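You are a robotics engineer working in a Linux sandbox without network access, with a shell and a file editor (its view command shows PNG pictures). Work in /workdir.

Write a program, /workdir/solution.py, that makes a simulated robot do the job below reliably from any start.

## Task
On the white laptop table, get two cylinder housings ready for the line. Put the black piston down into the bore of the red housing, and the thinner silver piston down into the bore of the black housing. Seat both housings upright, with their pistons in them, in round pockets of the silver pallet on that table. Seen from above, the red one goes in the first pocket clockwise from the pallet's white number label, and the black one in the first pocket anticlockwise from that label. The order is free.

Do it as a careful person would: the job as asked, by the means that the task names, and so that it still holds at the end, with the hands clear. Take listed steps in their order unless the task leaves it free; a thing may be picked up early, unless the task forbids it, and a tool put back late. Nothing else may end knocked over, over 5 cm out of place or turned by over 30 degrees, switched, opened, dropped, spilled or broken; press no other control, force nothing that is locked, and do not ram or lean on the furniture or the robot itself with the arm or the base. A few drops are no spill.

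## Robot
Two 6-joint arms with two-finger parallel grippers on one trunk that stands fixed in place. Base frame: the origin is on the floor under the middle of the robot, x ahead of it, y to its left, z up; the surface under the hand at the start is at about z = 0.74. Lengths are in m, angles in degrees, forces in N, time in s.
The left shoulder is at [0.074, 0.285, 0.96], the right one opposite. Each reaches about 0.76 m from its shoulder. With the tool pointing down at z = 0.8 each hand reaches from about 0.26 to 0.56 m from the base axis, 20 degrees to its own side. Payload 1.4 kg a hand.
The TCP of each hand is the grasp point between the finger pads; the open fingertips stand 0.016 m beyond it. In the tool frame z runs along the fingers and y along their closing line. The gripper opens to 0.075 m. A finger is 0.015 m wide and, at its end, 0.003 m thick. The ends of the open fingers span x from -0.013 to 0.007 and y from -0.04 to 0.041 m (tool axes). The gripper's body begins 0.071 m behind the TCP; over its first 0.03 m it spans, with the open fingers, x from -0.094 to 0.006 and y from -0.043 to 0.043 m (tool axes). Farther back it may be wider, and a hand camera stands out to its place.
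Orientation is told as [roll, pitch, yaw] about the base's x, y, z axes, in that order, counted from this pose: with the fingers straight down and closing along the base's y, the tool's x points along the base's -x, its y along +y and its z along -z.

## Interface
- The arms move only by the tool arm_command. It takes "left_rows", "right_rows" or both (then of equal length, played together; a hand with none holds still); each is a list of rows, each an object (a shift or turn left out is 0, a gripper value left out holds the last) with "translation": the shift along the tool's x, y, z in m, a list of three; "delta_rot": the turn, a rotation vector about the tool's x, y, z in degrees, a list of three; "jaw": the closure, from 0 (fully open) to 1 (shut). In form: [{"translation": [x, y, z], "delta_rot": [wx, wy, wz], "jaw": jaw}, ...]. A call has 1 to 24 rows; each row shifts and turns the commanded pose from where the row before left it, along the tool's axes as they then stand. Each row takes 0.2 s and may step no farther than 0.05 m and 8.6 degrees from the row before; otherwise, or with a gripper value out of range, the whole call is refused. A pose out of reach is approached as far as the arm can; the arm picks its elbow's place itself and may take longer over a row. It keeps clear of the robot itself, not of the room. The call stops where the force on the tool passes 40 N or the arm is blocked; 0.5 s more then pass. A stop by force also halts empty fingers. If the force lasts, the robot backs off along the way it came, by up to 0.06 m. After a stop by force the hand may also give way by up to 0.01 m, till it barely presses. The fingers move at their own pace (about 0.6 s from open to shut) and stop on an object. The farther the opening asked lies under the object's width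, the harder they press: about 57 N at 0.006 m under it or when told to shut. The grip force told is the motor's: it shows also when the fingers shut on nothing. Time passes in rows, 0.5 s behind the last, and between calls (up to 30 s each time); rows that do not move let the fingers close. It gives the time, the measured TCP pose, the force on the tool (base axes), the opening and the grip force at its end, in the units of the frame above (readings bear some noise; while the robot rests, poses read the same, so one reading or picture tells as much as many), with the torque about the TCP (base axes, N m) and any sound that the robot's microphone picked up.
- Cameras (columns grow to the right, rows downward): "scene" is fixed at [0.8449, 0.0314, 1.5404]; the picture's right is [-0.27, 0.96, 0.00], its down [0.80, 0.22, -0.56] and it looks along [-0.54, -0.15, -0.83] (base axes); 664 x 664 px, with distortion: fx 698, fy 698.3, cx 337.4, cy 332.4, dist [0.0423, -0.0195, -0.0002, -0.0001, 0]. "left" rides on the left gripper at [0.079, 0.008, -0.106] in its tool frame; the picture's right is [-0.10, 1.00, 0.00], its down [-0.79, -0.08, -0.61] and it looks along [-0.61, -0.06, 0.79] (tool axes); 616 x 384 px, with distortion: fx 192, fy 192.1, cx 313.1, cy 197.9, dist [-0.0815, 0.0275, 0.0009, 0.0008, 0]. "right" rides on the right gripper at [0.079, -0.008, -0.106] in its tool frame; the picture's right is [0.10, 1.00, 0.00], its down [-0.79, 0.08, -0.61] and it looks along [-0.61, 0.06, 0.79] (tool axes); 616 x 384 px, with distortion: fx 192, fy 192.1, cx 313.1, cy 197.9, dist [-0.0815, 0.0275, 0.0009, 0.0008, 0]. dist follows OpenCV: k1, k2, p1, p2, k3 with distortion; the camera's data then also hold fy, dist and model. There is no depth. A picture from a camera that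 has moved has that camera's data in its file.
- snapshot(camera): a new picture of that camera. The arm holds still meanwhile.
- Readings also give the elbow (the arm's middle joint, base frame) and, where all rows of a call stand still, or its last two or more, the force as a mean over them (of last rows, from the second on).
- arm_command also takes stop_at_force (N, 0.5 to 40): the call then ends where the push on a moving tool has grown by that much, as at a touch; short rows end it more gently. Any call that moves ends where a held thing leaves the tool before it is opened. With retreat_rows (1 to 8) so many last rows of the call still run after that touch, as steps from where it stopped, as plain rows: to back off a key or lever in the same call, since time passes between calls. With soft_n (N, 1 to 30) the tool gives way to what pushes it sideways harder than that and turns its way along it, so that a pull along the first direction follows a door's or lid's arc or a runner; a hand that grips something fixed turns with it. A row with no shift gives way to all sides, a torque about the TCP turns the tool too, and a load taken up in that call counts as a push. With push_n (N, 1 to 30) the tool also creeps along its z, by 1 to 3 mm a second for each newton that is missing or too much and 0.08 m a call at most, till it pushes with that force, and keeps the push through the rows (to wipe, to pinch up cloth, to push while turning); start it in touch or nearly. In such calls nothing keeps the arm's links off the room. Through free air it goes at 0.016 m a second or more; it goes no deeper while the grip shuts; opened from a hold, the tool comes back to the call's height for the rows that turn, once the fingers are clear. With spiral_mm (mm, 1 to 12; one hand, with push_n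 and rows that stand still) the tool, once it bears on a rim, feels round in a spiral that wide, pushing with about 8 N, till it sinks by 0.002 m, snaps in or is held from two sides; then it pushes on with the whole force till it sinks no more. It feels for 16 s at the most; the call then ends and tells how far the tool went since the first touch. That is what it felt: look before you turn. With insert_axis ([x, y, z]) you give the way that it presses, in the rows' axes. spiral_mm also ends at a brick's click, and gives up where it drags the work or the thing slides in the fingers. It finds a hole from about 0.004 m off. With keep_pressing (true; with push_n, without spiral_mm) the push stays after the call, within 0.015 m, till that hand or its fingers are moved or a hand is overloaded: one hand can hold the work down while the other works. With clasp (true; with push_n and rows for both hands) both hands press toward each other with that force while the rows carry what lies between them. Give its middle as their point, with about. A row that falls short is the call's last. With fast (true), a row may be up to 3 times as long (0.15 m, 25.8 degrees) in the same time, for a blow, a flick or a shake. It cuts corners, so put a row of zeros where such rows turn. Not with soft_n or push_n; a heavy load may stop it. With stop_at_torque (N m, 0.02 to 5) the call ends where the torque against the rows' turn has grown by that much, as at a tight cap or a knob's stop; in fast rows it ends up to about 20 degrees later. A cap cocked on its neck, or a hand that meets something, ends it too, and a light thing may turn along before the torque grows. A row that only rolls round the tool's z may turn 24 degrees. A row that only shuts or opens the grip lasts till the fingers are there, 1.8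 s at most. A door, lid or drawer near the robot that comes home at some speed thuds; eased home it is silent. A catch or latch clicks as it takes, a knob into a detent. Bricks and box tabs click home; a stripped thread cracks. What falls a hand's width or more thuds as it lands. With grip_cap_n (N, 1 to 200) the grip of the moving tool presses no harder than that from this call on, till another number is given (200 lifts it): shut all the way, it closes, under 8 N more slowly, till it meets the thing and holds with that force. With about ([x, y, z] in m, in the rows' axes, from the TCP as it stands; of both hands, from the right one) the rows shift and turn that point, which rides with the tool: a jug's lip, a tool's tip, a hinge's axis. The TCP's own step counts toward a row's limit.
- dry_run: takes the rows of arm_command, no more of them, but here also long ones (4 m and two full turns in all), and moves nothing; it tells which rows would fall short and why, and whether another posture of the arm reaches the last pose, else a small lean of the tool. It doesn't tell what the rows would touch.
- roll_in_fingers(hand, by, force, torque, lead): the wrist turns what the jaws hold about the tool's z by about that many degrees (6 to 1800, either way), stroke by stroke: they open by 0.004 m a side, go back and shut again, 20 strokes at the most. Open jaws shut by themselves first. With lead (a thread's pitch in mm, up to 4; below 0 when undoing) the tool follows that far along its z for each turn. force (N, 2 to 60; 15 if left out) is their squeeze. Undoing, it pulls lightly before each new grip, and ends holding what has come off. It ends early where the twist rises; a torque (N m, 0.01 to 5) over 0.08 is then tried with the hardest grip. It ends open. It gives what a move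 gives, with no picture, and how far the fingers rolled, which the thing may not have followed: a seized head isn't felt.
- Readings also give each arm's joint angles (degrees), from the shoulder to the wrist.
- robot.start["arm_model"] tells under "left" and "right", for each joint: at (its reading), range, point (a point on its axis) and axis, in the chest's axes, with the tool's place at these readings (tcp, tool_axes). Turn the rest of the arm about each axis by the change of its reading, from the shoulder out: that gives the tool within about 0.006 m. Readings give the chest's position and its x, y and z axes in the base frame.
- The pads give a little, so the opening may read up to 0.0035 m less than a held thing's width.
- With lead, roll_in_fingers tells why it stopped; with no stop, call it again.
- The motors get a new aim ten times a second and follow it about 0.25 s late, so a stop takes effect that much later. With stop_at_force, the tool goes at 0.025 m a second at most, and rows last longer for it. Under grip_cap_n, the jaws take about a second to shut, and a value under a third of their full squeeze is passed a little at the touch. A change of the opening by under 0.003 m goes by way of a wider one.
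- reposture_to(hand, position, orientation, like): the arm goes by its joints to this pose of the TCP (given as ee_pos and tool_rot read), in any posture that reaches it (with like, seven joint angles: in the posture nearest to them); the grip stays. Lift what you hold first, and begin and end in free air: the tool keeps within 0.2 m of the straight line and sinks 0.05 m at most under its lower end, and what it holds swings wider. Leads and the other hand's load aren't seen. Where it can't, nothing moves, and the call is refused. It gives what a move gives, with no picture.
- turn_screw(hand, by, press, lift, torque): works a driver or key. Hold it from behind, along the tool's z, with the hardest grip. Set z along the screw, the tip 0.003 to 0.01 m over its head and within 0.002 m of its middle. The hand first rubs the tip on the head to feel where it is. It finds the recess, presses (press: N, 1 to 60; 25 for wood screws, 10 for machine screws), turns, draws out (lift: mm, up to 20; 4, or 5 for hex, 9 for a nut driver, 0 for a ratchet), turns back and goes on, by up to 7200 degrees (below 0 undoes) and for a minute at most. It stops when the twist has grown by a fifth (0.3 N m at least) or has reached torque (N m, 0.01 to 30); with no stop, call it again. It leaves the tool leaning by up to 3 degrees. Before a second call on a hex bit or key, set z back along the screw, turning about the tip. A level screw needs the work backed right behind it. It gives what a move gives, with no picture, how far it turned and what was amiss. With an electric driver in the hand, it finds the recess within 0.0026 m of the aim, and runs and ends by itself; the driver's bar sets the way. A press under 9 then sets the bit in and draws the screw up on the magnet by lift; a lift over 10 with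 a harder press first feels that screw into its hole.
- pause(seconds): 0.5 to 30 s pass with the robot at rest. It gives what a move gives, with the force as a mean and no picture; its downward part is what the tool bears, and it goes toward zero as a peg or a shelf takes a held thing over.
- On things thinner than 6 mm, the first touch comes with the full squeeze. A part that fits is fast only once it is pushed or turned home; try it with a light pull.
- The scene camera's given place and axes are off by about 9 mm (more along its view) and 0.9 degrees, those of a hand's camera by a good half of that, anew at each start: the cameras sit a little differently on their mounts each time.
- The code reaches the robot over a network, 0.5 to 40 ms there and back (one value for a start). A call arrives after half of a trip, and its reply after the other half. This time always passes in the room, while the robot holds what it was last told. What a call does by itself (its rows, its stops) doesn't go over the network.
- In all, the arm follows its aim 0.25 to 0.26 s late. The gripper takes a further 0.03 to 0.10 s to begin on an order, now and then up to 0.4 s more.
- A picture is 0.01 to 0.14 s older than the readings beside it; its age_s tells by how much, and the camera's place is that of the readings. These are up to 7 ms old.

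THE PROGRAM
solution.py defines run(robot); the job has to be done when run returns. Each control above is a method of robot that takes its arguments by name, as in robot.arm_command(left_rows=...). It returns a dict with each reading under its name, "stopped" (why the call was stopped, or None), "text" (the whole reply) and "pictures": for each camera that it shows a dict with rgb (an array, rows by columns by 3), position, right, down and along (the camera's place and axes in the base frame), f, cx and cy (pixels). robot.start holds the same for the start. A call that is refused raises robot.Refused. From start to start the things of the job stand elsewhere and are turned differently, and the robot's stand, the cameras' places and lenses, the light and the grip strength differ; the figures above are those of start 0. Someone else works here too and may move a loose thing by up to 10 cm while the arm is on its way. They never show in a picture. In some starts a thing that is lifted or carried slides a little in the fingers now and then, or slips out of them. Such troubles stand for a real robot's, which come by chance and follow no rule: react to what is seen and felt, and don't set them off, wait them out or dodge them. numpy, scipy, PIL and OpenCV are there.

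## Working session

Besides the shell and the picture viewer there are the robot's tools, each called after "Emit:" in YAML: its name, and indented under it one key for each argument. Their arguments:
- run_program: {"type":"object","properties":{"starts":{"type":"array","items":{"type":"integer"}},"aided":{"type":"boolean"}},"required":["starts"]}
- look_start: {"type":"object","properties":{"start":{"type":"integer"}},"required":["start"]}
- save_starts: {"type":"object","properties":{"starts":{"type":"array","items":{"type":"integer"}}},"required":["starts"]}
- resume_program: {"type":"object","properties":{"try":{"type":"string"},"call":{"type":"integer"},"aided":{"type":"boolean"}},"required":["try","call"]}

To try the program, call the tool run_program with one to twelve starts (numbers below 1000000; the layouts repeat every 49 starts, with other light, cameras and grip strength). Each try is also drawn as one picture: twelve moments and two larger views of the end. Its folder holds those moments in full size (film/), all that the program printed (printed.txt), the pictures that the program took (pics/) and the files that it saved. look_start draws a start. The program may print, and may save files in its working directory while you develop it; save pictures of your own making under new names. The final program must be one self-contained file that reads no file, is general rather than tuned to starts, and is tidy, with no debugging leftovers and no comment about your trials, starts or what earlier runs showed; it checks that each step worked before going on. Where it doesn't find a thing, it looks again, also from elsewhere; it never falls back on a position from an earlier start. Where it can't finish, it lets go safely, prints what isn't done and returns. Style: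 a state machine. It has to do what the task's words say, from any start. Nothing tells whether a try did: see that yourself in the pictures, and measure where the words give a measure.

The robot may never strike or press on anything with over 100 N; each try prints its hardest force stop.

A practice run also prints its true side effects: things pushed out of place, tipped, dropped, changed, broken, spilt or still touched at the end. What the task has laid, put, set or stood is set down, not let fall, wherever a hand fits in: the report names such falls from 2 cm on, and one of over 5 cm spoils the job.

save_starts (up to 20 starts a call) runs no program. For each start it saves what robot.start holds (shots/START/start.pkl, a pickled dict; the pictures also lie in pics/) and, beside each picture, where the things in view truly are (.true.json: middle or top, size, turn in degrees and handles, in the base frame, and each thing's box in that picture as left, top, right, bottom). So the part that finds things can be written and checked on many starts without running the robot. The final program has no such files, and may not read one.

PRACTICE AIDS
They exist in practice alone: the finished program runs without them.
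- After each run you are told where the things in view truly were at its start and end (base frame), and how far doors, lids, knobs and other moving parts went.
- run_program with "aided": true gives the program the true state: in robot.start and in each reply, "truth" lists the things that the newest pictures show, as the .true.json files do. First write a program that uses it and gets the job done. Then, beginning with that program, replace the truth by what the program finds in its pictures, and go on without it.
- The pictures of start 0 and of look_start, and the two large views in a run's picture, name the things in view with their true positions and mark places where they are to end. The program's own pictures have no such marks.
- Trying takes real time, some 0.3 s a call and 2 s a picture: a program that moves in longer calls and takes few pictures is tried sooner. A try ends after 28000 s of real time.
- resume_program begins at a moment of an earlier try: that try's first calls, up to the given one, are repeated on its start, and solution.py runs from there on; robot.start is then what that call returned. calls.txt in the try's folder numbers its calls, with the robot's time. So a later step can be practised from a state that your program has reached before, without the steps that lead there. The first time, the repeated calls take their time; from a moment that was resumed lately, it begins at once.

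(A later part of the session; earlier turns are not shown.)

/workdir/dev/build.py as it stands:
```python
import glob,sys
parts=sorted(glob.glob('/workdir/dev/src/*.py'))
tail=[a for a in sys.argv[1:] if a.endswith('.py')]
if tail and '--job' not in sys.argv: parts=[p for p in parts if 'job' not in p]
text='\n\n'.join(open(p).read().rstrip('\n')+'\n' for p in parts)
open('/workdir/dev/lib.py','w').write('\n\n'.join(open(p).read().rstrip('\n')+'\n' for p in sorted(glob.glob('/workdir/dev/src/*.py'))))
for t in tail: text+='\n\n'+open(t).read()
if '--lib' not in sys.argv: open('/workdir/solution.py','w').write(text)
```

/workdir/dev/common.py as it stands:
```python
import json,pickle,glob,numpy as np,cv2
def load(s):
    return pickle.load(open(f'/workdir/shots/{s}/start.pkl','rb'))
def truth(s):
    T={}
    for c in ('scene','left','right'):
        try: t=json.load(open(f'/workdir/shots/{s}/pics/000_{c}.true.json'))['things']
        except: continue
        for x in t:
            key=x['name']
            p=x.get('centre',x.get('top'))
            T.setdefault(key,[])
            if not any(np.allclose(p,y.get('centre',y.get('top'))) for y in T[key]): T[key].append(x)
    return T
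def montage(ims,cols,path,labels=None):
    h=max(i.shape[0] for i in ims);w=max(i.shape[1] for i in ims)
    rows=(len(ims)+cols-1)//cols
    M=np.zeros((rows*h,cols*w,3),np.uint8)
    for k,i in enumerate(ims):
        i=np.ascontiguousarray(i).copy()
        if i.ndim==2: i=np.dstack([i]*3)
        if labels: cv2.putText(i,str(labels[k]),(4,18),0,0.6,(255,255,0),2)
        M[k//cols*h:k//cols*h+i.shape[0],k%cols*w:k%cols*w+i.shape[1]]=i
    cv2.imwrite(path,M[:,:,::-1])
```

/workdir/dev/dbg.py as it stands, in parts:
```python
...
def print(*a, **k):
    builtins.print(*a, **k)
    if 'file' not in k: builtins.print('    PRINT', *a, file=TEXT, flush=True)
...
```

Emit:
run_program:
  starts: [312,313,314,315,316,317,318,319,320,321,322,323]

```text
start 312: the program ran to its end; ended at 239 s after 173 calls; force stops 0; side effects: none; picture: runs/048_start312/film.png
truly, at the start (base frame, m): large piston middle [0.626, -0.19, 0.752], turned -130.0 degrees; housing red top [0.608, -0.253, 0.743], turned -1.0 degrees; small piston middle [0.433, -0.387, 0.752], turned 5.0 degrees; housing black top [0.372, -0.251, 0.743], turned 87.0 degrees; large-bore housing middle [0.608, -0.253, 0.752], turned -11.0 degrees; fourth pocket of pallet 04 top [0.375, -0.122, 0.777], turned 10.0 degrees; small-bore housing middle [0.372, -0.251, 0.752], turned -179.0 degrees; second pocket of pallet 04 top [0.356, -0.013, 0.777], turned 10.0 degrees; carrier pallet middle [0.332, -0.073, 0.76], turned 10.0 degrees; network plug tab middle [0.308, -0.285, 0.765], turned to -0.0 degrees (shut 0.0, open 18.0); network plug middle [0.309, -0.285, 0.754], turned -137.0 degrees; laptop middle [0.192, -0.448, 0.752], turned -137.0 degrees; network lead middle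 [0.479, -0.116, 0.745]; laptop lid middle [0.323, -0.588, 0.869], turned to 125.1 degrees (shut 0.0, open 135.0); large-bore housing middle [0.481, -0.41, 0.752], turned 135.0 degrees
truly, at the end (base frame, m): large piston middle [0.374, -0.121, 0.792], turned -110.0 degrees; housing red top [0.374, -0.122, 0.78], turned 32.0 degrees; small piston middle [0.356, -0.012, 0.792], turned 118.0 degrees; housing black top [0.356, -0.012, 0.78], turned 176.0 degrees; large-bore housing middle [0.374, -0.122, 0.789], turned 22.0 degrees; fourth pocket of pallet 04 top [0.375, -0.122, 0.777], turned 10.0 degrees; small-bore housing middle [0.356, -0.012, 0.789], turned -90.0 degrees; second pocket of pallet 04 top [0.356, -0.013, 0.777], turned 10.0 degrees; laptop lid middle [0.323, -0.588, 0.869], turned to 125.1 degrees (shut 0.0, open 135.0); laptop middle [0.192, -0.448, 0.752], turned -137.0 degrees; network plug tab middle [0.308, -0.285, 0.765], turned to -0.0 degrees (shut 0.0, open 18.0); network plug middle [0.309, -0.285, 0.754], turned -137.0 degrees; large-bore housing middle [0.481, -0.41, 0.752], turned 135.0 degrees
truly, parts that move: network plug tab turns from 0 (shut) to 18 (open) degrees: -0 at the start, -0 to -0 on the way, -0 at the end; laptop lid turns from 0 (shut) to 135 (open) degrees: 125.1 at the start, 125.1 to 125.1 on the way, 125.1 at the end; air pressure knob turns from 0 (shut) to 240 (open) degrees: 180 at the start, 180 to 180 on the way, 180 at the end
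Done: both housings are in their pockets, each with its piston.

start 313: the program ran to its end; ended at 214 s after 161 calls; force stops 0; side effects: none; picture: runs/048_start313/film.png
truly, at the start (base frame, m): large piston middle [0.708, -0.111, 0.752], turned -32.0 degrees; housing red top [0.589, -0.226, 0.743], turned 47.0 degrees; small piston middle [0.566, -0.32, 0.752], turned -136.0 degrees; housing black top [0.653, -0.263, 0.743], turned 96.0 degrees; large-bore housing middle [0.589, -0.226, 0.752], turned 37.0 degrees; fourth pocket of pallet 04 top [0.491, -0.006, 0.777], turned 35.0 degrees; small-bore housing middle [0.653, -0.263, 0.752], turned -170.0 degrees; second pocket of pallet 04 top [0.428, 0.086, 0.777], turned 35.0 degrees; carrier pallet middle [0.431, 0.021, 0.76], turned 35.0 degrees; network plug tab middle [0.414, -0.25, 0.765], turned to -0.0 degrees (shut 0.0, open 18.0); network plug middle [0.415, -0.25, 0.754], turned -137.0 degrees; laptop middle [0.298, -0.413, 0.752], turned -137.0 degrees; laptop lid middle [0.429, -0.553, 0.869], turned to 125.1 degrees (shut 0.0, open 135.0); network lead middle [0.585, -0.081, 0.745]; large-bore housing middle [0.587, -0.375, 0.752], turned 135.0 degrees
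truly, at the end (base frame, m): large piston middle [0.491, -0.005, 0.792], turned -13.0 degrees; housing red top [0.49, -0.006, 0.78], turned 72.0 degrees; small piston middle [0.428, 0.085, 0.792], turned -87.0 degrees; housing black top [0.428, 0.085, 0.78], turned 155.0 degrees; large-bore housing middle [0.49, -0.006, 0.789], turned 62.0 degrees; fourth pocket of pallet 04 top [0.491, -0.006, 0.777], turned 34.0 degrees; small-bore housing middle [0.428, 0.085, 0.789], turned -111.0 degrees; second pocket of pallet 04 top [0.428, 0.086, 0.777], turned 34.0 degrees; laptop lid middle [0.429, -0.553, 0.869], turned to 125.1 degrees (shut 0.0, open 135.0); laptop middle [0.298, -0.413, 0.752], turned -137.0 degrees; network plug tab middle [0.414, -0.25, 0.765], turned to -0.0 degrees (shut 0.0, open 18.0); network plug middle [0.415, -0.25, 0.754], turned -137.0 degrees
truly, parts that move: network plug tab turns from 0 (shut) to 18 (open) degrees: -0 at the start, -0 to -0 on the way, -0 at the end; laptop lid turns from 0 (shut) to 135 (open) degrees: 125.1 at the start, 125.1 to 125.1 on the way, 125.1 at the end; air pressure knob turns from 0 (shut) to 240 (open) degrees: 180 at the start, 180 to 180 on the way, 180 at the end
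Done: both housings are in their pockets, each with its piston.

start 314: the program ran to its end; ended at 196 s after 135 calls; force stops 0; side effects: none; picture: runs/048_start314/film.png
truly, at the start (base frame, m): large piston middle [0.564, -0.272, 0.752], turned 21.0 degrees; housing red top [0.629, -0.158, 0.743], turned 103.0 degrees; small piston middle [0.455, -0.298, 0.752], turned 140.0 degrees; housing black top [0.416, -0.124, 0.743], turned -118.0 degrees; large-bore housing middle [0.629, -0.158, 0.752], turned 93.0 degrees; fourth pocket of pallet 04 top [0.328, 0.034, 0.777], turned 149.0 degrees; small-bore housing middle [0.416, -0.124, 0.752], turned -24.0 degrees; second pocket of pallet 04 top [0.271, -0.061, 0.777], turned 149.0 degrees; carrier pallet middle [0.328, -0.031, 0.76], turned 149.0 degrees; network plug tab middle [0.308, -0.215, 0.765], turned to -0.0 degrees (shut 0.0, open 18.0); network lead middle [0.479, -0.045, 0.745]; network plug middle [0.309, -0.214, 0.754], turned -137.0 degrees; laptop lid middle [0.323, -0.518, 0.869], turned to 125.1 degrees (shut 0.0, open 135.0); laptop middle [0.192, -0.378, 0.752], turned -137.0 degrees; large-bore housing middle [0.481, -0.339, 0.752], turned 135.0 degrees; air pressure knob middle [0.751, 0.126, 0.943], turned to 180.0 degrees (shut 0.0, open 240.0)
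truly, at the end (base frame, m): large piston middle [0.328, 0.034, 0.792], turned 73.0 degrees; housing red top [0.327, 0.034, 0.78], turned 138.0 degrees; small piston middle [0.27, -0.061, 0.792], turned -157.0 degrees; housing black top [0.27, -0.061, 0.78], turned -41.0 degrees; large-bore housing middle [0.327, 0.034, 0.789], turned 128.0 degrees; fourth pocket of pallet 04 top [0.328, 0.034, 0.777], turned 149.0 degrees; small-bore housing middle [0.27, -0.061, 0.789], turned 53.0 degrees; second pocket of pallet 04 top [0.271, -0.061, 0.777], turned 149.0 degrees; laptop lid middle [0.323, -0.518, 0.869], turned to 125.2 degrees (shut 0.0, open 135.0); laptop middle [0.192, -0.378, 0.752], turned -137.0 degrees; network plug tab middle [0.308, -0.215, 0.765], turned to -0.0 degrees (shut 0.0, open 18.0); network plug middle [0.309, -0.214, 0.754], turned -137.0 degrees; charging lead middle [0.334, -0.618, 0.745]; large-bore housing middle [0.481, -0.339, 0.752], turned 135.0 degrees
truly, parts that move: network plug tab turns from 0 (shut) to 18 (open) degrees: -0 at the start, -0 to -0 on the way, -0 at the end; laptop lid turns from 0 (shut) to 135 (open) degrees: 125.1 at the start, 125.1 to 125.2 on the way, 125.2 at the end; air pressure knob turns from 0 (shut) to 240 (open) degrees: 180 at the start, 180 to 180 on the way, 180 at the end
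Done: both housings are in their pockets, each with its piston.

start 315: the program ran to its end; ended at 247 s after 173 calls; force stops 0; side effects: none; picture: runs/048_start315/film.png
truly, at the start (base frame, m): large piston middle [0.695, -0.196, 0.752], turned 26.0 degrees; housing red top [0.635, -0.264, 0.743], turned 109.0 degrees; small piston middle [0.485, -0.28, 0.752], turned 26.0 degrees; housing black top [0.418, -0.258, 0.743], turned 121.0 degrees; large-bore housing middle [0.635, -0.264, 0.752], turned 99.0 degrees; fourth pocket of pallet 04 top [0.369, 0.028, 0.777], turned -106.0 degrees; small-bore housing middle [0.418, -0.258, 0.752], turned -145.0 degrees; second pocket of pallet 04 top [0.476, -0.002, 0.777], turned -106.0 degrees; network plug tab middle [0.344, -0.25, 0.765], turned to -0.0 degrees (shut 0.0, open 18.0); network plug middle [0.344, -0.25, 0.754], turned -137.0 degrees; laptop middle [0.228, -0.413, 0.752], turned -137.0 degrees; carrier pallet middle [0.432, 0.046, 0.76], turned -106.0 degrees; laptop lid middle [0.358, -0.553, 0.869], turned to 125.1 degrees (shut 0.0, open 135.0); large-bore housing middle [0.516, -0.375, 0.752], turned 135.0 degrees; network lead middle [0.514, -0.081, 0.745]; charging lead middle [0.369, -0.654, 0.745]
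truly, at the end (base frame, m): large piston middle [0.368, 0.028, 0.792], turned 60.0 degrees; housing red top [0.368, 0.028, 0.78], turned 120.0 degrees; small piston middle [0.475, -0.003, 0.792], turned 108.0 degrees; housing black top [0.475, -0.002, 0.78], turned 148.0 degrees; large-bore housing middle [0.368, 0.028, 0.789], turned 110.0 degrees; fourth pocket of pallet 04 top [0.369, 0.028, 0.777], turned -106.0 degrees; small-bore housing middle [0.475, -0.002, 0.789], turned -118.0 degrees; second pocket of pallet 04 top [0.476, -0.002, 0.777], turned -106.0 degrees; laptop lid middle [0.358, -0.553, 0.869], turned to 125.1 degrees (shut 0.0, open 135.0); laptop middle [0.228, -0.413, 0.752], turned -137.0 degrees; network plug tab middle [0.344, -0.25, 0.765], turned to -0.0 degrees (shut 0.0, open 18.0); network plug middle [0.344, -0.25, 0.754], turned -137.0 degrees
truly, parts that move: network plug tab turns from 0 (shut) to 18 (open) degrees: -0 at the start, -0 to -0 on the way, -0 at the end; laptop lid turns from 0 (shut) to 135 (open) degrees: 125.1 at the start, 125.1 to 125.1 on the way, 125.1 at the end; air pressure knob turns from 0 (shut) to 240 (open) degrees: 180 at the start, 180 to 180 on the way, 180 at the end
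Done: both housings are in their pockets, each with its piston.

start 316: the program ran to its end; ended at 203 s after 141 calls; force stops 0; side effects: none; picture: runs/048_start316/film.png
truly, at the start (base frame, m): large piston middle [0.576, -0.152, 0.752], turned 97.0 degrees; housing red top [0.513, -0.32, 0.743], turned -126.0 degrees; small piston middle [0.447, -0.346, 0.752], turned -133.0 degrees; housing black top [0.373, -0.25, 0.743], turned 172.0 degrees; large-bore housing middle [0.513, -0.32, 0.752], turned -136.0 degrees; fourth pocket of pallet 04 top [0.255, 0.019, 0.777], turned -174.0 degrees; small-bore housing middle [0.373, -0.25, 0.752], turned -94.0 degrees; second pocket of pallet 04 top [0.267, -0.091, 0.777], turned -174.0 degrees; network plug tab middle [0.308, -0.285, 0.765], turned to -0.0 degrees (shut 0.0, open 18.0); network plug middle [0.309, -0.285, 0.754], turned -137.0 degrees; laptop lid middle [0.323, -0.588, 0.869], turned to 125.1 degrees (shut 0.0, open 135.0); laptop middle [0.192, -0.448, 0.752], turned -137.0 degrees; large-bore housing middle [0.481, -0.41, 0.752], turned 135.0 degrees; air shut-off valve middle [0.727, 0.55, 0.853], turned to 90.0 degrees (shut 0.0, open 90.0); network lead middle [0.479, -0.116, 0.745]; emergency stop middle [0.537, 0.742, 0.87], slid to 0.0 (shut 0.0, open 0.007)
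truly, at the end (base frame, m): large piston middle [0.255, 0.018, 0.792], turned 174.0 degrees; housing red top [0.255, 0.018, 0.78], turned -18.0 degrees; small piston middle [0.267, -0.091, 0.792], turned -53.0 degrees; housing black top [0.267, -0.091, 0.78], turned -106.0 degrees; large-bore housing middle [0.255, 0.018, 0.789], turned -28.0 degrees; fourth pocket of pallet 04 top [0.255, 0.019, 0.777], turned -174.0 degrees; small-bore housing middle [0.267, -0.091, 0.789], turned -12.0 degrees; second pocket of pallet 04 top [0.267, -0.091, 0.777], turned -174.0 degrees; laptop lid middle [0.323, -0.588, 0.869], turned to 125.1 degrees (shut 0.0, open 135.0); laptop middle [0.192, -0.448, 0.752], turned -137.0 degrees; network plug tab middle [0.308, -0.285, 0.765], turned to -0.0 degrees (shut 0.0, open 18.0); network plug middle [0.309, -0.285, 0.754], turned -137.0 degrees; large-bore housing middle [0.481, -0.41, 0.752], turned 135.0 degrees
truly, parts that move: network plug tab turns from 0 (shut) to 18 (open) degrees: -0 at the start, -0 to -0 on the way, -0 at the end; laptop lid turns from 0 (shut) to 135 (open) degrees: 125.1 at the start, 125.1 to 125.1 on the way, 125.1 at the end; air shut-off valve turns from 0 (shut) to 90 (open) degrees: 90 at the start, 90 to 90 on the way, 90 at the end; emergency stop slides from 0 (shut) to 7 (open) mm: 0 at the start, 0 to 0 on the way, 0 at the end; main switch turns from 0 (shut) to 90 (open) degrees: 90 at the start, 90 to 90 on the way, 90 at the end; colour check key slides from 0 (shut) to 4 (open) mm: -0 at the start, -0 to -0 on the way, -0 at the end; air pressure knob turns from 0 (shut) to 240 (open) degrees: 180 at the start, 180 to 180 on the way, 180 at the end
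Done: both housings are in their pockets, each with its piston.

start 317: the program ran to its end; ended at 194 s after 143 calls; force stops 0; side effects: none; picture: runs/048_start317/film.png
truly, at the start (base frame, m): large piston middle [0.697, -0.144, 0.752], turned -151.0 degrees; housing red top [0.552, -0.227, 0.743], turned -44.0 degrees; small piston middle [0.472, -0.335, 0.752], turned -95.0 degrees; housing black top [0.491, -0.135, 0.743], turned 122.0 degrees; large-bore housing middle [0.552, -0.227, 0.752], turned -54.0 degrees; fourth pocket of pallet 04 top [0.384, -0.048, 0.777], turned -39.0 degrees; small-bore housing middle [0.491, -0.135, 0.752], turned -144.0 degrees; second pocket of pallet 04 top [0.454, 0.038, 0.777], turned -39.0 degrees; network plug tab middle [0.344, -0.25, 0.765], turned to -0.0 degrees (shut 0.0, open 18.0); network plug middle [0.344, -0.25, 0.754], turned -137.0 degrees; laptop middle [0.228, -0.413, 0.752], turned -137.0 degrees; laptop lid middle [0.358, -0.553, 0.869], turned to 125.1 degrees (shut 0.0, open 135.0); large-bore housing middle [0.516, -0.375, 0.752], turned 135.0 degrees; carrier pallet middle [0.393, 0.017, 0.76], turned -39.0 degrees; network lead middle [0.514, -0.081, 0.745]
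truly, at the end (base frame, m): large piston middle [0.384, -0.048, 0.792], turned -112.0 degrees; housing red top [0.384, -0.048, 0.78], turned -15.0 degrees; small piston middle [0.454, 0.04, 0.792], turned -32.0 degrees; housing black top [0.454, 0.039, 0.78], turned 148.0 degrees; large-bore housing middle [0.384, -0.048, 0.789], turned -25.0 degrees; fourth pocket of pallet 04 top [0.385, -0.048, 0.777], turned -39.0 degrees; small-bore housing middle [0.454, 0.039, 0.789], turned -118.0 degrees; second pocket of pallet 04 top [0.454, 0.039, 0.777], turned -39.0 degrees; laptop lid middle [0.358, -0.553, 0.869], turned to 125.1 degrees (shut 0.0, open 135.0); laptop middle [0.228, -0.413, 0.752], turned -137.0 degrees; network plug tab middle [0.344, -0.25, 0.765], turned to -0.0 degrees (shut 0.0, open 18.0); network plug middle [0.344, -0.25, 0.754], turned -137.0 degrees
truly, parts that move: network plug tab turns from 0 (shut) to 18 (open) degrees: -0 at the start, -0 to -0 on the way, -0 at the end; laptop lid turns from 0 (shut) to 135 (open) degrees: 125.1 at the start, 125.1 to 125.1 on the way, 125.1 at the end; air pressure knob turns from 0 (shut) to 240 (open) degrees: 180 at the start, 180 to 180 on the way, 180 at the end
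Done: both housings are in their pockets, each with its piston.

start 318: the program ran to its end; ended at 262 s after 207 calls; force stops 1, the hardest at 40 N; side effects: none; picture: runs/048_start318/film.png
truly, at the start (base frame, m): large piston middle [0.741, -0.13, 0.752], turned -40.0 degrees; housing red top [0.561, -0.257, 0.743], turned -174.0 degrees; small piston middle [0.535, -0.322, 0.752], turned -43.0 degrees; housing black top [0.605, -0.325, 0.743], turned -173.0 degrees; large-bore housing middle [0.561, -0.257, 0.752], turned 176.0 degrees; fourth pocket of pallet 04 top [0.399, -0.168, 0.777], turned -43.0 degrees; small-bore housing middle [0.605, -0.325, 0.752], turned -79.0 degrees; second pocket of pallet 04 top [0.475, -0.087, 0.777], turned -43.0 degrees; network plug tab middle [0.379, -0.285, 0.765], turned to -0.0 degrees (shut 0.0, open 18.0); laptop middle [0.263, -0.448, 0.752], turned -137.0 degrees; laptop lid middle [0.394, -0.588, 0.869], turned to 125.1 degrees (shut 0.0, open 135.0); network plug middle [0.379, -0.285, 0.754], turned -137.0 degrees; carrier pallet middle [0.412, -0.104, 0.76], turned -43.0 degrees; large-bore housing middle [0.552, -0.41, 0.752], turned 135.0 degrees; network lead middle [0.549, -0.116, 0.745]
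truly, at the end (base frame, m): large piston middle [0.399, -0.169, 0.792], turned -15.0 degrees; housing red top [0.399, -0.169, 0.78], turned -150.0 degrees; small piston middle [0.475, -0.087, 0.792], turned -20.0 degrees; housing black top [0.475, -0.087, 0.78], turned -148.0 degrees; large-bore housing middle [0.399, -0.169, 0.789], turned -160.0 degrees; fourth pocket of pallet 04 top [0.399, -0.168, 0.777], turned -43.0 degrees; small-bore housing middle [0.475, -0.087, 0.789], turned -54.0 degrees; second pocket of pallet 04 top [0.475, -0.087, 0.777], turned -43.0 degrees; laptop lid middle [0.394, -0.588, 0.869], turned to 125.1 degrees (shut 0.0, open 135.0); laptop middle [0.263, -0.448, 0.752], turned -137.0 degrees; network plug tab middle [0.379, -0.285, 0.765], turned to -0.0 degrees (shut 0.0, open 18.0); network plug middle [0.379, -0.285, 0.754], turned -137.0 degrees
truly, parts that move: network plug tab turns from 0 (shut) to 18 (open) degrees: -0 at the start, -0 to -0 on the way, -0 at the end; laptop lid turns from 0 (shut) to 135 (open) degrees: 125.1 at the start, 125.1 to 125.1 on the way, 125.1 at the end; air pressure knob turns from 0 (shut) to 240 (open) degrees: 180 at the start, 180 to 180 on the way, 180 at the end
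approach: stopped in row 1 (right hand): the force on the tool passed its limit at 40 N (the readings are from after the stop); the commanded pose is now the measured one
grip: stopped in row 1 (right hand): the held thing left the tool; the commanded pose is now the measured one
Done: both housings are in their pockets, each with its piston.

start 319: the program ran to its end; ended at 185 s after 132 calls; force stops 0; side effects: none; picture: runs/048_start319/film.png
truly, at the start (base frame, m): large piston middle [0.664, -0.152, 0.752], turned -84.0 degrees; housing red top [0.479, -0.208, 0.743], turned 139.0 degrees; small piston middle [0.404, -0.255, 0.752], turned 148.0 degrees; housing black top [0.339, -0.114, 0.743], turned -135.0 degrees; large-bore housing middle [0.479, -0.208, 0.752], turned 129.0 degrees; fourth pocket of pallet 04 top [0.378, -0.01, 0.777], turned -27.0 degrees; small-bore housing middle [0.339, -0.114, 0.752], turned -41.0 degrees; second pocket of pallet 04 top [0.429, 0.089, 0.777], turned -27.0 degrees; carrier pallet middle [0.373, 0.055, 0.76], turned -27.0 degrees; network plug tab middle [0.308, -0.215, 0.765], turned to -0.0 degrees (shut 0.0, open 18.0); network plug middle [0.309, -0.214, 0.754], turned -137.0 degrees; laptop middle [0.192, -0.378, 0.752], turned -137.0 degrees; network lead middle [0.479, -0.046, 0.745]; laptop lid middle [0.323, -0.518, 0.869], turned to 125.1 degrees (shut 0.0, open 135.0); large-bore housing middle [0.481, -0.339, 0.752], turned 135.0 degrees; air pressure knob middle [0.751, 0.126, 0.943], turned to 180.0 degrees (shut 0.0, open 240.0)
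truly, at the end (base frame, m): large piston middle [0.377, -0.01, 0.792], turned -56.0 degrees; housing red top [0.378, -0.011, 0.78], turned 132.0 degrees; small piston middle [0.428, 0.088, 0.792], turned 168.0 degrees; housing black top [0.428, 0.088, 0.78], turned -131.0 degrees; large-bore housing middle [0.378, -0.011, 0.789], turned 122.0 degrees; fourth pocket of pallet 04 top [0.378, -0.01, 0.777], turned -27.0 degrees; small-bore housing middle [0.428, 0.088, 0.789], turned -37.0 degrees; second pocket of pallet 04 top [0.429, 0.089, 0.777], turned -27.0 degrees; laptop lid middle [0.323, -0.518, 0.869], turned to 125.1 degrees (shut 0.0, open 135.0); laptop middle [0.192, -0.378, 0.752], turned -137.0 degrees; network plug tab middle [0.308, -0.215, 0.765], turned to -0.0 degrees (shut 0.0, open 18.0); network plug middle [0.309, -0.214, 0.754], turned -137.0 degrees; large-bore housing middle [0.481, -0.339, 0.752], turned 135.0 degrees
truly, parts that move: network plug tab turns from 0 (shut) to 18 (open) degrees: -0 at the start, -0 to -0 on the way, -0 at the end; laptop lid turns from 0 (shut) to 135 (open) degrees: 125.1 at the start, 125.1 to 125.1 on the way, 125.1 at the end; air pressure knob turns from 0 (shut) to 240 (open) degrees: 180 at the start, 180 to 180 on the way, 180 at the end
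Done: both housings are in their pockets, each with its piston.

start 320: the program ran to its end; ended at 226 s after 156 calls; force stops 0; side effects: none; picture: runs/048_start320/film.png
truly, at the start (base frame, m): large piston middle [0.552, -0.148, 0.752], turned -54.0 degrees; housing red top [0.501, -0.161, 0.743], turned 58.0 degrees; small piston middle [0.542, -0.261, 0.752], turned 71.0 degrees; housing black top [0.464, -0.105, 0.743], turned -106.0 degrees; large-bore housing middle [0.501, -0.161, 0.752], turned 48.0 degrees; fourth pocket of pallet 04 top [0.366, 0.121, 0.777], turned 130.0 degrees; small-bore housing middle [0.464, -0.105, 0.752], turned -12.0 degrees; second pocket of pallet 04 top [0.281, 0.05, 0.777], turned 130.0 degrees; carrier pallet middle [0.345, 0.059, 0.76], turned 130.0 degrees; network plug tab middle [0.308, -0.215, 0.765], turned to -0.0 degrees (shut 0.0, open 18.0); network plug middle [0.309, -0.214, 0.754], turned -137.0 degrees; laptop middle [0.192, -0.378, 0.752], turned -137.0 degrees; network lead middle [0.479, -0.046, 0.745]; large-bore housing middle [0.481, -0.339, 0.752], turned 135.0 degrees; laptop lid middle [0.323, -0.518, 0.869], turned to 125.1 degrees (shut 0.0, open 135.0)
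truly, at the end (base frame, m): large piston middle [0.367, 0.122, 0.792], turned -20.0 degrees; housing red top [0.367, 0.122, 0.78], turned 96.0 degrees; small piston middle [0.281, 0.05, 0.792], turned 107.0 degrees; housing black top [0.281, 0.05, 0.78], turned -76.0 degrees; large-bore housing middle [0.367, 0.122, 0.789], turned 86.0 degrees; fourth pocket of pallet 04 top [0.366, 0.121, 0.777], turned 130.0 degrees; small-bore housing middle [0.281, 0.05, 0.789], turned 18.0 degrees; second pocket of pallet 04 top [0.281, 0.051, 0.777], turned 130.0 degrees; laptop lid middle [0.323, -0.518, 0.869], turned to 125.1 degrees (shut 0.0, open 135.0); laptop middle [0.192, -0.378, 0.752], turned -137.0 degrees; network plug tab middle [0.308, -0.215, 0.765], turned to -0.0 degrees (shut 0.0, open 18.0); network plug middle [0.309, -0.214, 0.754], turned -137.0 degrees; large-bore housing middle [0.481, -0.339, 0.752], turned 135.0 degrees
truly, parts that move: network plug tab turns from 0 (shut) to 18 (open) degrees: -0 at the start, -0 to -0 on the way, -0 at the end; laptop lid turns from 0 (shut) to 135 (open) degrees: 125.1 at the start, 125.1 to 125.1 on the way, 125.1 at the end; air pressure knob turns from 0 (shut) to 240 (open) degrees: 180 at the start, 180 to 180 on the way, 180 at the end
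Done: both housings are in their pockets, each with its piston.

start 321: the program ran to its end; ended at 181 s after 131 calls; force stops 0; side effects: none; picture: runs/048_start321/film.png
truly, at the start (base frame, m): large piston middle [0.515, -0.281, 0.752], turned -127.0 degrees; housing red top [0.641, -0.309, 0.743], turned -128.0 degrees; small piston middle [0.535, -0.358, 0.752], turned -173.0 degrees; housing black top [0.434, -0.255, 0.743], turned -35.0 degrees; large-bore housing middle [0.641, -0.309, 0.752], turned -138.0 degrees; fourth pocket of pallet 04 top [0.352, -0.128, 0.777], turned -67.0 degrees; small-bore housing middle [0.434, -0.255, 0.752], turned 59.0 degrees; second pocket of pallet 04 top [0.454, -0.084, 0.777], turned -67.0 degrees; network plug tab middle [0.344, -0.321, 0.765], turned to -0.0 degrees (shut 0.0, open 18.0); network plug middle [0.344, -0.32, 0.754], turned -137.0 degrees; carrier pallet middle [0.39, -0.074, 0.76], turned -67.0 degrees; laptop middle [0.228, -0.484, 0.752], turned -137.0 degrees; large-bore housing middle [0.516, -0.445, 0.752], turned 135.0 degrees; laptop lid middle [0.358, -0.624, 0.869], turned to 125.1 degrees (shut 0.0, open 135.0); network lead middle [0.514, -0.152, 0.745]
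truly, at the end (base frame, m): large piston middle [0.351, -0.128, 0.792], turned -103.0 degrees; housing red top [0.351, -0.128, 0.78], turned -84.0 degrees; small piston middle [0.453, -0.083, 0.792], turned -137.0 degrees; housing black top [0.453, -0.083, 0.78], turned 17.0 degrees; large-bore housing middle [0.351, -0.128, 0.789], turned -94.0 degrees; fourth pocket of pallet 04 top [0.352, -0.128, 0.777], turned -67.0 degrees; small-bore housing middle [0.453, -0.083, 0.789], turned 111.0 degrees; second pocket of pallet 04 top [0.454, -0.084, 0.777], turned -67.0 degrees; laptop lid middle [0.358, -0.624, 0.869], turned to 125.1 degrees (shut 0.0, open 135.0); network plug tab middle [0.344, -0.321, 0.765], turned to -0.0 degrees (shut 0.0, open 18.0); laptop middle [0.228, -0.484, 0.752], turned -137.0 degrees; network plug middle [0.344, -0.32, 0.754], turned -137.0 degrees; large-bore housing middle [0.516, -0.445, 0.752], turned 135.0 degrees
truly, parts that move: network plug tab turns from 0 (shut) to 18 (open) degrees: -0 at the start, -0 to -0 on the way, -0 at the end; laptop lid turns from 0 (shut) to 135 (open) degrees: 125.1 at the start, 125.1 to 125.1 on the way, 125.1 at the end; air pressure knob turns from 0 (shut) to 240 (open) degrees: 180 at the start, 180 to 180 on the way, 180 at the end
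Done: both housings are in their pockets, each with its piston.

start 322: the program ran to its end; ended at 190 s after 137 calls; force stops 0; side effects: none; picture: runs/048_start322/film.png
truly, at the start (base frame, m): large piston middle [0.635, -0.201, 0.752], turned 34.0 degrees; housing red top [0.556, -0.25, 0.743], turned -147.0 degrees; small piston middle [0.525, -0.293, 0.752], turned -1.0 degrees; housing black top [0.524, -0.148, 0.743], turned 153.0 degrees; large-bore housing middle [0.556, -0.25, 0.752], turned -157.0 degrees; fourth pocket of pallet 04 top [0.353, 0.017, 0.777], turned -125.0 degrees; small-bore housing middle [0.524, -0.148, 0.752], turned -113.0 degrees; second pocket of pallet 04 top [0.443, -0.048, 0.777], turned -125.0 degrees; network plug tab middle [0.344, -0.25, 0.765], turned to -0.0 degrees (shut 0.0, open 18.0); network plug middle [0.344, -0.25, 0.754], turned -137.0 degrees; carrier pallet middle [0.418, 0.012, 0.76], turned -125.0 degrees; laptop middle [0.228, -0.413, 0.752], turned -137.0 degrees; laptop lid middle [0.358, -0.553, 0.869], turned to 125.1 degrees (shut 0.0, open 135.0); large-bore housing middle [0.516, -0.375, 0.752], turned 135.0 degrees; network lead middle [0.514, -0.081, 0.745]
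truly, at the end (base frame, m): large piston middle [0.352, 0.016, 0.792], turned 71.0 degrees; housing red top [0.352, 0.016, 0.78], turned -103.0 degrees; small piston middle [0.444, -0.046, 0.792], turned 34.0 degrees; housing black top [0.444, -0.046, 0.78], turned 168.0 degrees; large-bore housing middle [0.352, 0.016, 0.789], turned -113.0 degrees; fourth pocket of pallet 04 top [0.353, 0.017, 0.777], turned -125.0 degrees; small-bore housing middle [0.444, -0.046, 0.789], turned -98.0 degrees; second pocket of pallet 04 top [0.443, -0.047, 0.777], turned -125.0 degrees; laptop lid middle [0.358, -0.553, 0.869], turned to 125.1 degrees (shut 0.0, open 135.0); laptop middle [0.228, -0.413, 0.752], turned -137.0 degrees; network plug tab middle [0.344, -0.25, 0.765], turned to -0.0 degrees (shut 0.0, open 18.0); network plug middle [0.344, -0.25, 0.754], turned -137.0 degrees
truly, parts that move: network plug tab turns from 0 (shut) to 18 (open) degrees: -0 at the start, -0 to -0 on the way, -0 at the end; laptop lid turns from 0 (shut) to 135 (open) degrees: 125.1 at the start, 125.1 to 125.1 on the way, 125.1 at the end; air pressure knob turns from 0 (shut) to 240 (open) degrees: 180 at the start, 180 to 180 on the way, 180 at the end
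Done: both housings are in their pockets, each with its piston.

start 323: the program ran to its end; ended at 208 s after 154 calls; force stops 0; side effects: none; picture: runs/048_start323/film.png
truly, at the start (base frame, m): large piston middle [0.683, -0.202, 0.752], turned -72.0 degrees; housing red top [0.675, -0.276, 0.743], turned 120.0 degrees; small piston middle [0.547, -0.356, 0.752], turned -124.0 degrees; housing black top [0.61, -0.344, 0.743], turned 53.0 degrees; large-bore housing middle [0.675, -0.276, 0.752], turned 110.0 degrees; fourth pocket of pallet 04 top [0.449, -0.05, 0.777], turned -34.0 degrees; small-bore housing middle [0.61, -0.344, 0.752], turned 147.0 degrees; second pocket of pallet 04 top [0.512, 0.042, 0.777], turned -34.0 degrees; network plug tab middle [0.379, -0.285, 0.765], turned to -0.0 degrees (shut 0.0, open 18.0); network plug middle [0.379, -0.285, 0.754], turned -137.0 degrees; laptop middle [0.263, -0.448, 0.752], turned -137.0 degrees; carrier pallet middle [0.453, 0.016, 0.76], turned -34.0 degrees; laptop lid middle [0.394, -0.588, 0.869], turned to 125.1 degrees (shut 0.0, open 135.0); large-bore housing middle [0.552, -0.41, 0.752], turned 135.0 degrees; network lead middle [0.549, -0.116, 0.745]; charging lead middle [0.405, -0.689, 0.745]
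truly, at the end (base frame, m): large piston middle [0.448, -0.05, 0.792], turned -42.0 degrees; housing red top [0.448, -0.049, 0.78], turned 147.0 degrees; small piston middle [0.511, 0.042, 0.792], turned -68.0 degrees; housing black top [0.511, 0.042, 0.78], turned 97.0 degrees; large-bore housing middle [0.448, -0.049, 0.789], turned 137.0 degrees; fourth pocket of pallet 04 top [0.449, -0.05, 0.777], turned -34.0 degrees; small-bore housing middle [0.511, 0.042, 0.789], turned -169.0 degrees; second pocket of pallet 04 top [0.512, 0.042, 0.777], turned -34.0 degrees; laptop lid middle [0.394, -0.588, 0.869], turned to 125.1 degrees (shut 0.0, open 135.0); laptop middle [0.263, -0.448, 0.752], turned -137.0 degrees; network plug tab middle [0.379, -0.285, 0.765], turned to -0.0 degrees (shut 0.0, open 18.0); network plug middle [0.379, -0.285, 0.754], turned -137.0 degrees
truly, parts that move: network plug tab turns from 0 (shut) to 18 (open) degrees: -0 at the start, -0 to -0 on the way, -0 at the end; laptop lid turns from 0 (shut) to 135 (open) degrees: 125.1 at the start, 125.1 to 125.1 on the way, 125.1 at the end; air pressure knob turns from 0 (shut) to 240 (open) degrees: 180 at the start, 180 to 180 on the way, 180 at the end
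Done: both housings are in their pockets, each with its piston.
```

```bash
cd /workdir; grep -n "" runs/048_start318/calls.txt | cut -c1-150 | grep -i -n "stop\|force" | head; head -3 runs/048_start318/calls.txt | cut -c1-200; ls runs/048_start318/film; ls runs/048_start318/pics | wc -l
```

```text
1 2.3 s arm_command
2 3.0 s reposture_to
3 6.9 s arm_command
00_0s.png
01_22s.png
02_43s.png
03_59s.png
04_77s.png
05_93s.png
06_118s.png
07_139s.png
08_165s.png
09_195s.png
10_231s.png
11_262s.png
96
```

View /workdir/runs/048_start318/film.png

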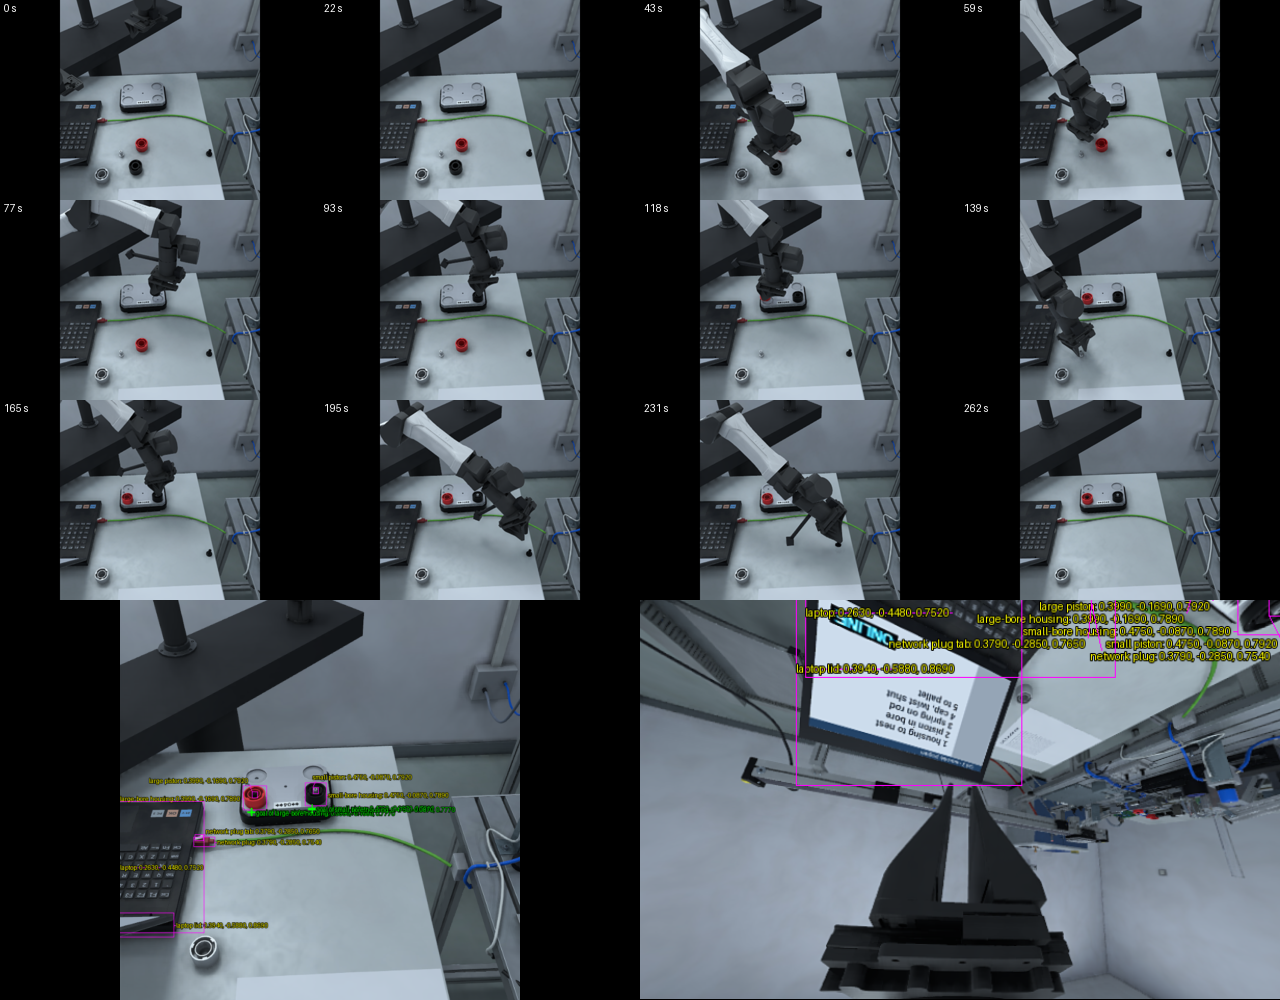

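Emit:
look_start:
  start: 38

```text
time_s: 0.0
left_ee_pos: [0.2595, 0.3287, 0.9609]
left_tool_rot: [0.5, -0.6, -0.6]
left_contact_force: [-0.6, -0.2, -0.5]
left_wrist_torque: [0.0, -0.01, 0.01]
left_width: 0.0749
left_grip_force: 0.0
left_joint angles: [-6.3, -6.3, 0.0, 114.7, 70.9, 90.5, -6.9]
left_elbow: [0.0518, 0.3008, 1.2214]
right_ee_pos: [0.2722, 0.0178, 0.9354]
right_tool_rot: [0.9, 0.1, 0.2]
right_contact_force: [0.0, 0.2, 0.9]
right_wrist_torque: [0.02, 0.0, -0.03]
right_width: 0.0747
right_grip_force: 0.0
right_joint angles: [50.9, 30.4, 0.0, 76.1, 72.9, 89.4, 50.7]
right_elbow: [0.1576, -0.1801, 1.1889]
chest position: [0.0001, -0.0001, 0.9599]
chest axes: [[1.0, 0.0002, 0.0], [-0.0002, 1.0, 0.0], [0.0, 0.0, 1.0]]
pictures: runs/049_start38/pics/000_scene.png, runs/049_start38/pics/000_right.png, runs/049_start38/pics/000_left.png
```

```bash
cd /workdir/dev; python - <<'EOF'
from common import *
for t in truth(38): print(t['name'], t.get('centre') or t.get('top'), t.get('yaw'))
EOF
cat src/10_kinematics.py | sed -n 1,77p
```

```text
# ---------------------------------------------------------------- kinematics
# Joints are counted as on the right arm: swing, shoulder, elbow, wrist pitch, wrist yaw, roll.

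SHOULDER_OUT, SHOULDER_Z = 0.02, 0.96
UPPER_ARM = 0.264
FOREARM = np.array([0.245, 0.0, 0.06])
WRIST_LINK = 0.074
TCP_FROM_WRIST = np.array([0.044, 0.0, 0.1663])
TOOL_AT_HOME = turn(90 * DEG * Y)
TOOL_DOWN = np.diag([-1.0, 1.0, -1.0])
JOINT_LOW = np.array([-140, -85, 28, -86, -80, -116]) * DEG
JOINT_HIGH = np.array([140, 115, 170, 86, 80, 116]) * DEG
# The last stretch before each limit, and the cost of using it up. A straight elbow is weak along the arm.
JOINT_ZONE = np.array([15, 15, 32, 18, 15, 15]) * DEG
JOINT_COST = np.array([3, 3, 6, 3, 3, 2])


def turns(axis, angles):
    """Rotation matrices about a coordinate axis, for any array of angles."""
    skew = np.cross(np.eye(3), axis)
    angles = np.asarray(angles)[..., None, None]
    return np.eye(3) + np.sin(angles) * skew + (1 - np.cos(angles)) * (skew @ skew)


def link_frames(base, joints):
    """(origin, axes) of the six joints and of the tool; joints may be an array of postures."""
    swing, shoulder, elbow, pitch, yaw, roll = np.moveaxis(joints, -1, 0)
    steps = [(np.zeros(3), Z, swing), (SHOULDER_OUT * X, Y, shoulder), (UPPER_ARM * Z, Y, elbow - 90 * DEG),
             (FOREARM, Y, pitch), (WRIST_LINK * X, -Z, yaw), (np.zeros(3), X, roll)]
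    origin, axes, links = base, np.eye(3), []
    for offset, axis, angle in steps:
        origin = origin + axes @ offset
        axes = axes @ turns(axis, angle)
        links.append((origin, axes))
    axes = axes @ TOOL_AT_HOME
    return links + [(origin + axes @ TCP_FROM_WRIST, axes)]


def tool_pose(base, joints):
    return frame(*link_frames(base, joints)[-1])


def jacobian(base, joints, point):
    """Shift and turn of a point that rides with the tool, per unit turn of each joint."""
    links = link_frames(base, joints)
    axes = [rotation @ axis for (_, rotation), axis in zip(links, (Z, Y, Y, Y, -Z, X))]
    return np.array([np.r_[np.cross(axis, point - origin), axis] for (origin, _), axis in zip(links, axes)]).T


def solve_joints(base, poses, stretch=False):
    """Elbow-up joint angles for a tool pose or an array of them; where the arm is too short, nan or stretched out."""
    rotation = poses[..., :3, :3]
    wrist = poses[..., :3, 3] - rotation @ TCP_FROM_WRIST - base
    swing = np.arctan2(wrist[..., 1], wrist[..., 0])
    rest = turns(Z, -swing) @ rotation @ TOOL_AT_HOME.T
    slope = np.arctan2(-rest[..., 2, 0], rest[..., 0, 0])
    yaw = -np.arcsin(np.clip(rest[..., 1, 0], -1, 1))
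    roll = np.arctan2(-rest[..., 1, 2], rest[..., 1, 1])
    out = length(wrist[..., :2]) - SHOULDER_OUT - WRIST_LINK * np.cos(slope)
    up = wrist[..., 2] + WRIST_LINK * np.sin(slope)
    forearm = length(FOREARM)
    cosine = (out ** 2 + up ** 2 - UPPER_ARM ** 2 - forearm ** 2) / (2 * UPPER_ARM * forearm)
    bend = np.arccos(np.clip(cosine, -1, 1) if stretch else np.where(np.abs(cosine) <= 1, cosine, np.nan))
    shoulder = np.arctan2(out, up) - np.arctan2(forearm * np.sin(bend), UPPER_ARM + forearm * np.cos(bend))
    elbow = bend + np.arctan2(FOREARM[2], FOREARM[0])
    return np.stack([swing, shoulder, elbow, slope - shoulder - elbow + 90 * DEG, yaw, roll], -1)


def joint_strain(joints):
    """Cost of a posture for coming near the joints' limits; infinite where it is out of reach."""
    room = np.nan_to_num(np.minimum(joints - JOINT_LOW, JOINT_HIGH - joints), nan=-1.0)
    return np.where(room.min(-1) > 0, (1 - room / JOINT_ZONE).clip(0) ** 2 @ JOINT_COST, np.inf)


def tool_axes(azimuth, lean, roll):
    """Tool pointing down, rolled about its fingers, then leant so that they point toward `azimuth`."""
    return turns(Z, azimuth) @ turns(Y, -np.asarray(lean)) @ TOOL_DOWN @ turns(Z, roll)Traceback (most recent call last):
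  File "<stdin>", line 2, in <module>
TypeError: string indices must be integers, not 'str'
```

View /workdir/runs/049_start38/pics/000_scene.png

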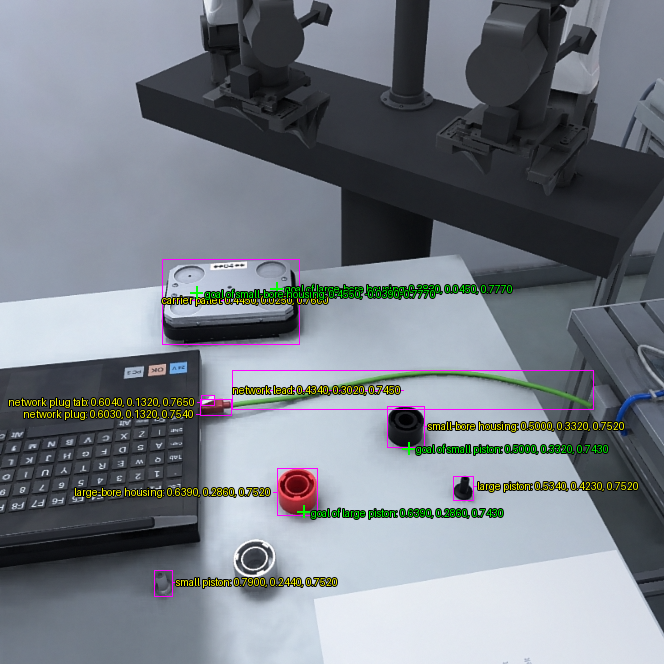

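```bash
cd /workdir/dev; python - <<'EOF'
from common import *
for k,v in truth(38).items():
    for t in (v if isinstance(v,list) else [v]): print(k, t.get('centre') or t.get('top'), t.get('yaw'), t.get('size'))
EOF
ls ../runs | grep -E "start(38|87|136|185|234|283|332|381|430|479)$"
```

```text
large piston [0.534, 0.423, 0.752] -3.0 [0.02, 0.019, 0.024]
large piston [0.381, 0.67, 0.818] -135.0 [0.02, 0.019, 0.024]
housing red [0.639, 0.286, 0.743] -147.0 [0.021, 0.021]
small piston [0.79, 0.244, 0.752] -160.0 [0.016, 0.016, 0.024]
small piston [0.401, 0.65, 0.818] -135.0 [0.016, 0.016, 0.024]
housing black [0.5, 0.332, 0.743] 42.0 [0.017, 0.017]
large-bore housing [0.639, 0.286, 0.752] -157.0 [0.04, 0.04, 0.025]
fourth pocket of pallet 04 [0.383, 0.045, 0.777] -140.0 [0.042, 0.042]
small-bore housing [0.5, 0.332, 0.752] 136.0 [0.04, 0.04, 0.025]
second pocket of pallet 04 [0.455, -0.039, 0.777] -140.0 [0.042, 0.042]
carrier pallet [0.445, 0.025, 0.76] -140.0 [0.124, 0.177, 0.041]
air pressure knob [0.263, 0.574, 0.943] None None
network lead [0.434, 0.302, 0.745] None None
teaching pin [0.3, 0.581, 0.805] -135.0 [0.032, 0.032, 0.03]
network plug tab [0.604, 0.132, 0.765] None None
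network plug [0.603, 0.132, 0.754] -47.0 [0.046, 0.014, 0.012]
025_start38
033_start185
042_start234
043_start136
043_start185
043_start234
043_start283
043_start38
043_start87
049_start38
```

```bash
cd /workdir/dev; python build.py dbg.py --job; python -c "print([490+k for k in (1,5,8,9,12,15,17,24,31,36,39,44)])"
```

```text
[491, 495, 498, 499, 502, 505, 507, 514, 521, 526, 529, 534]
```

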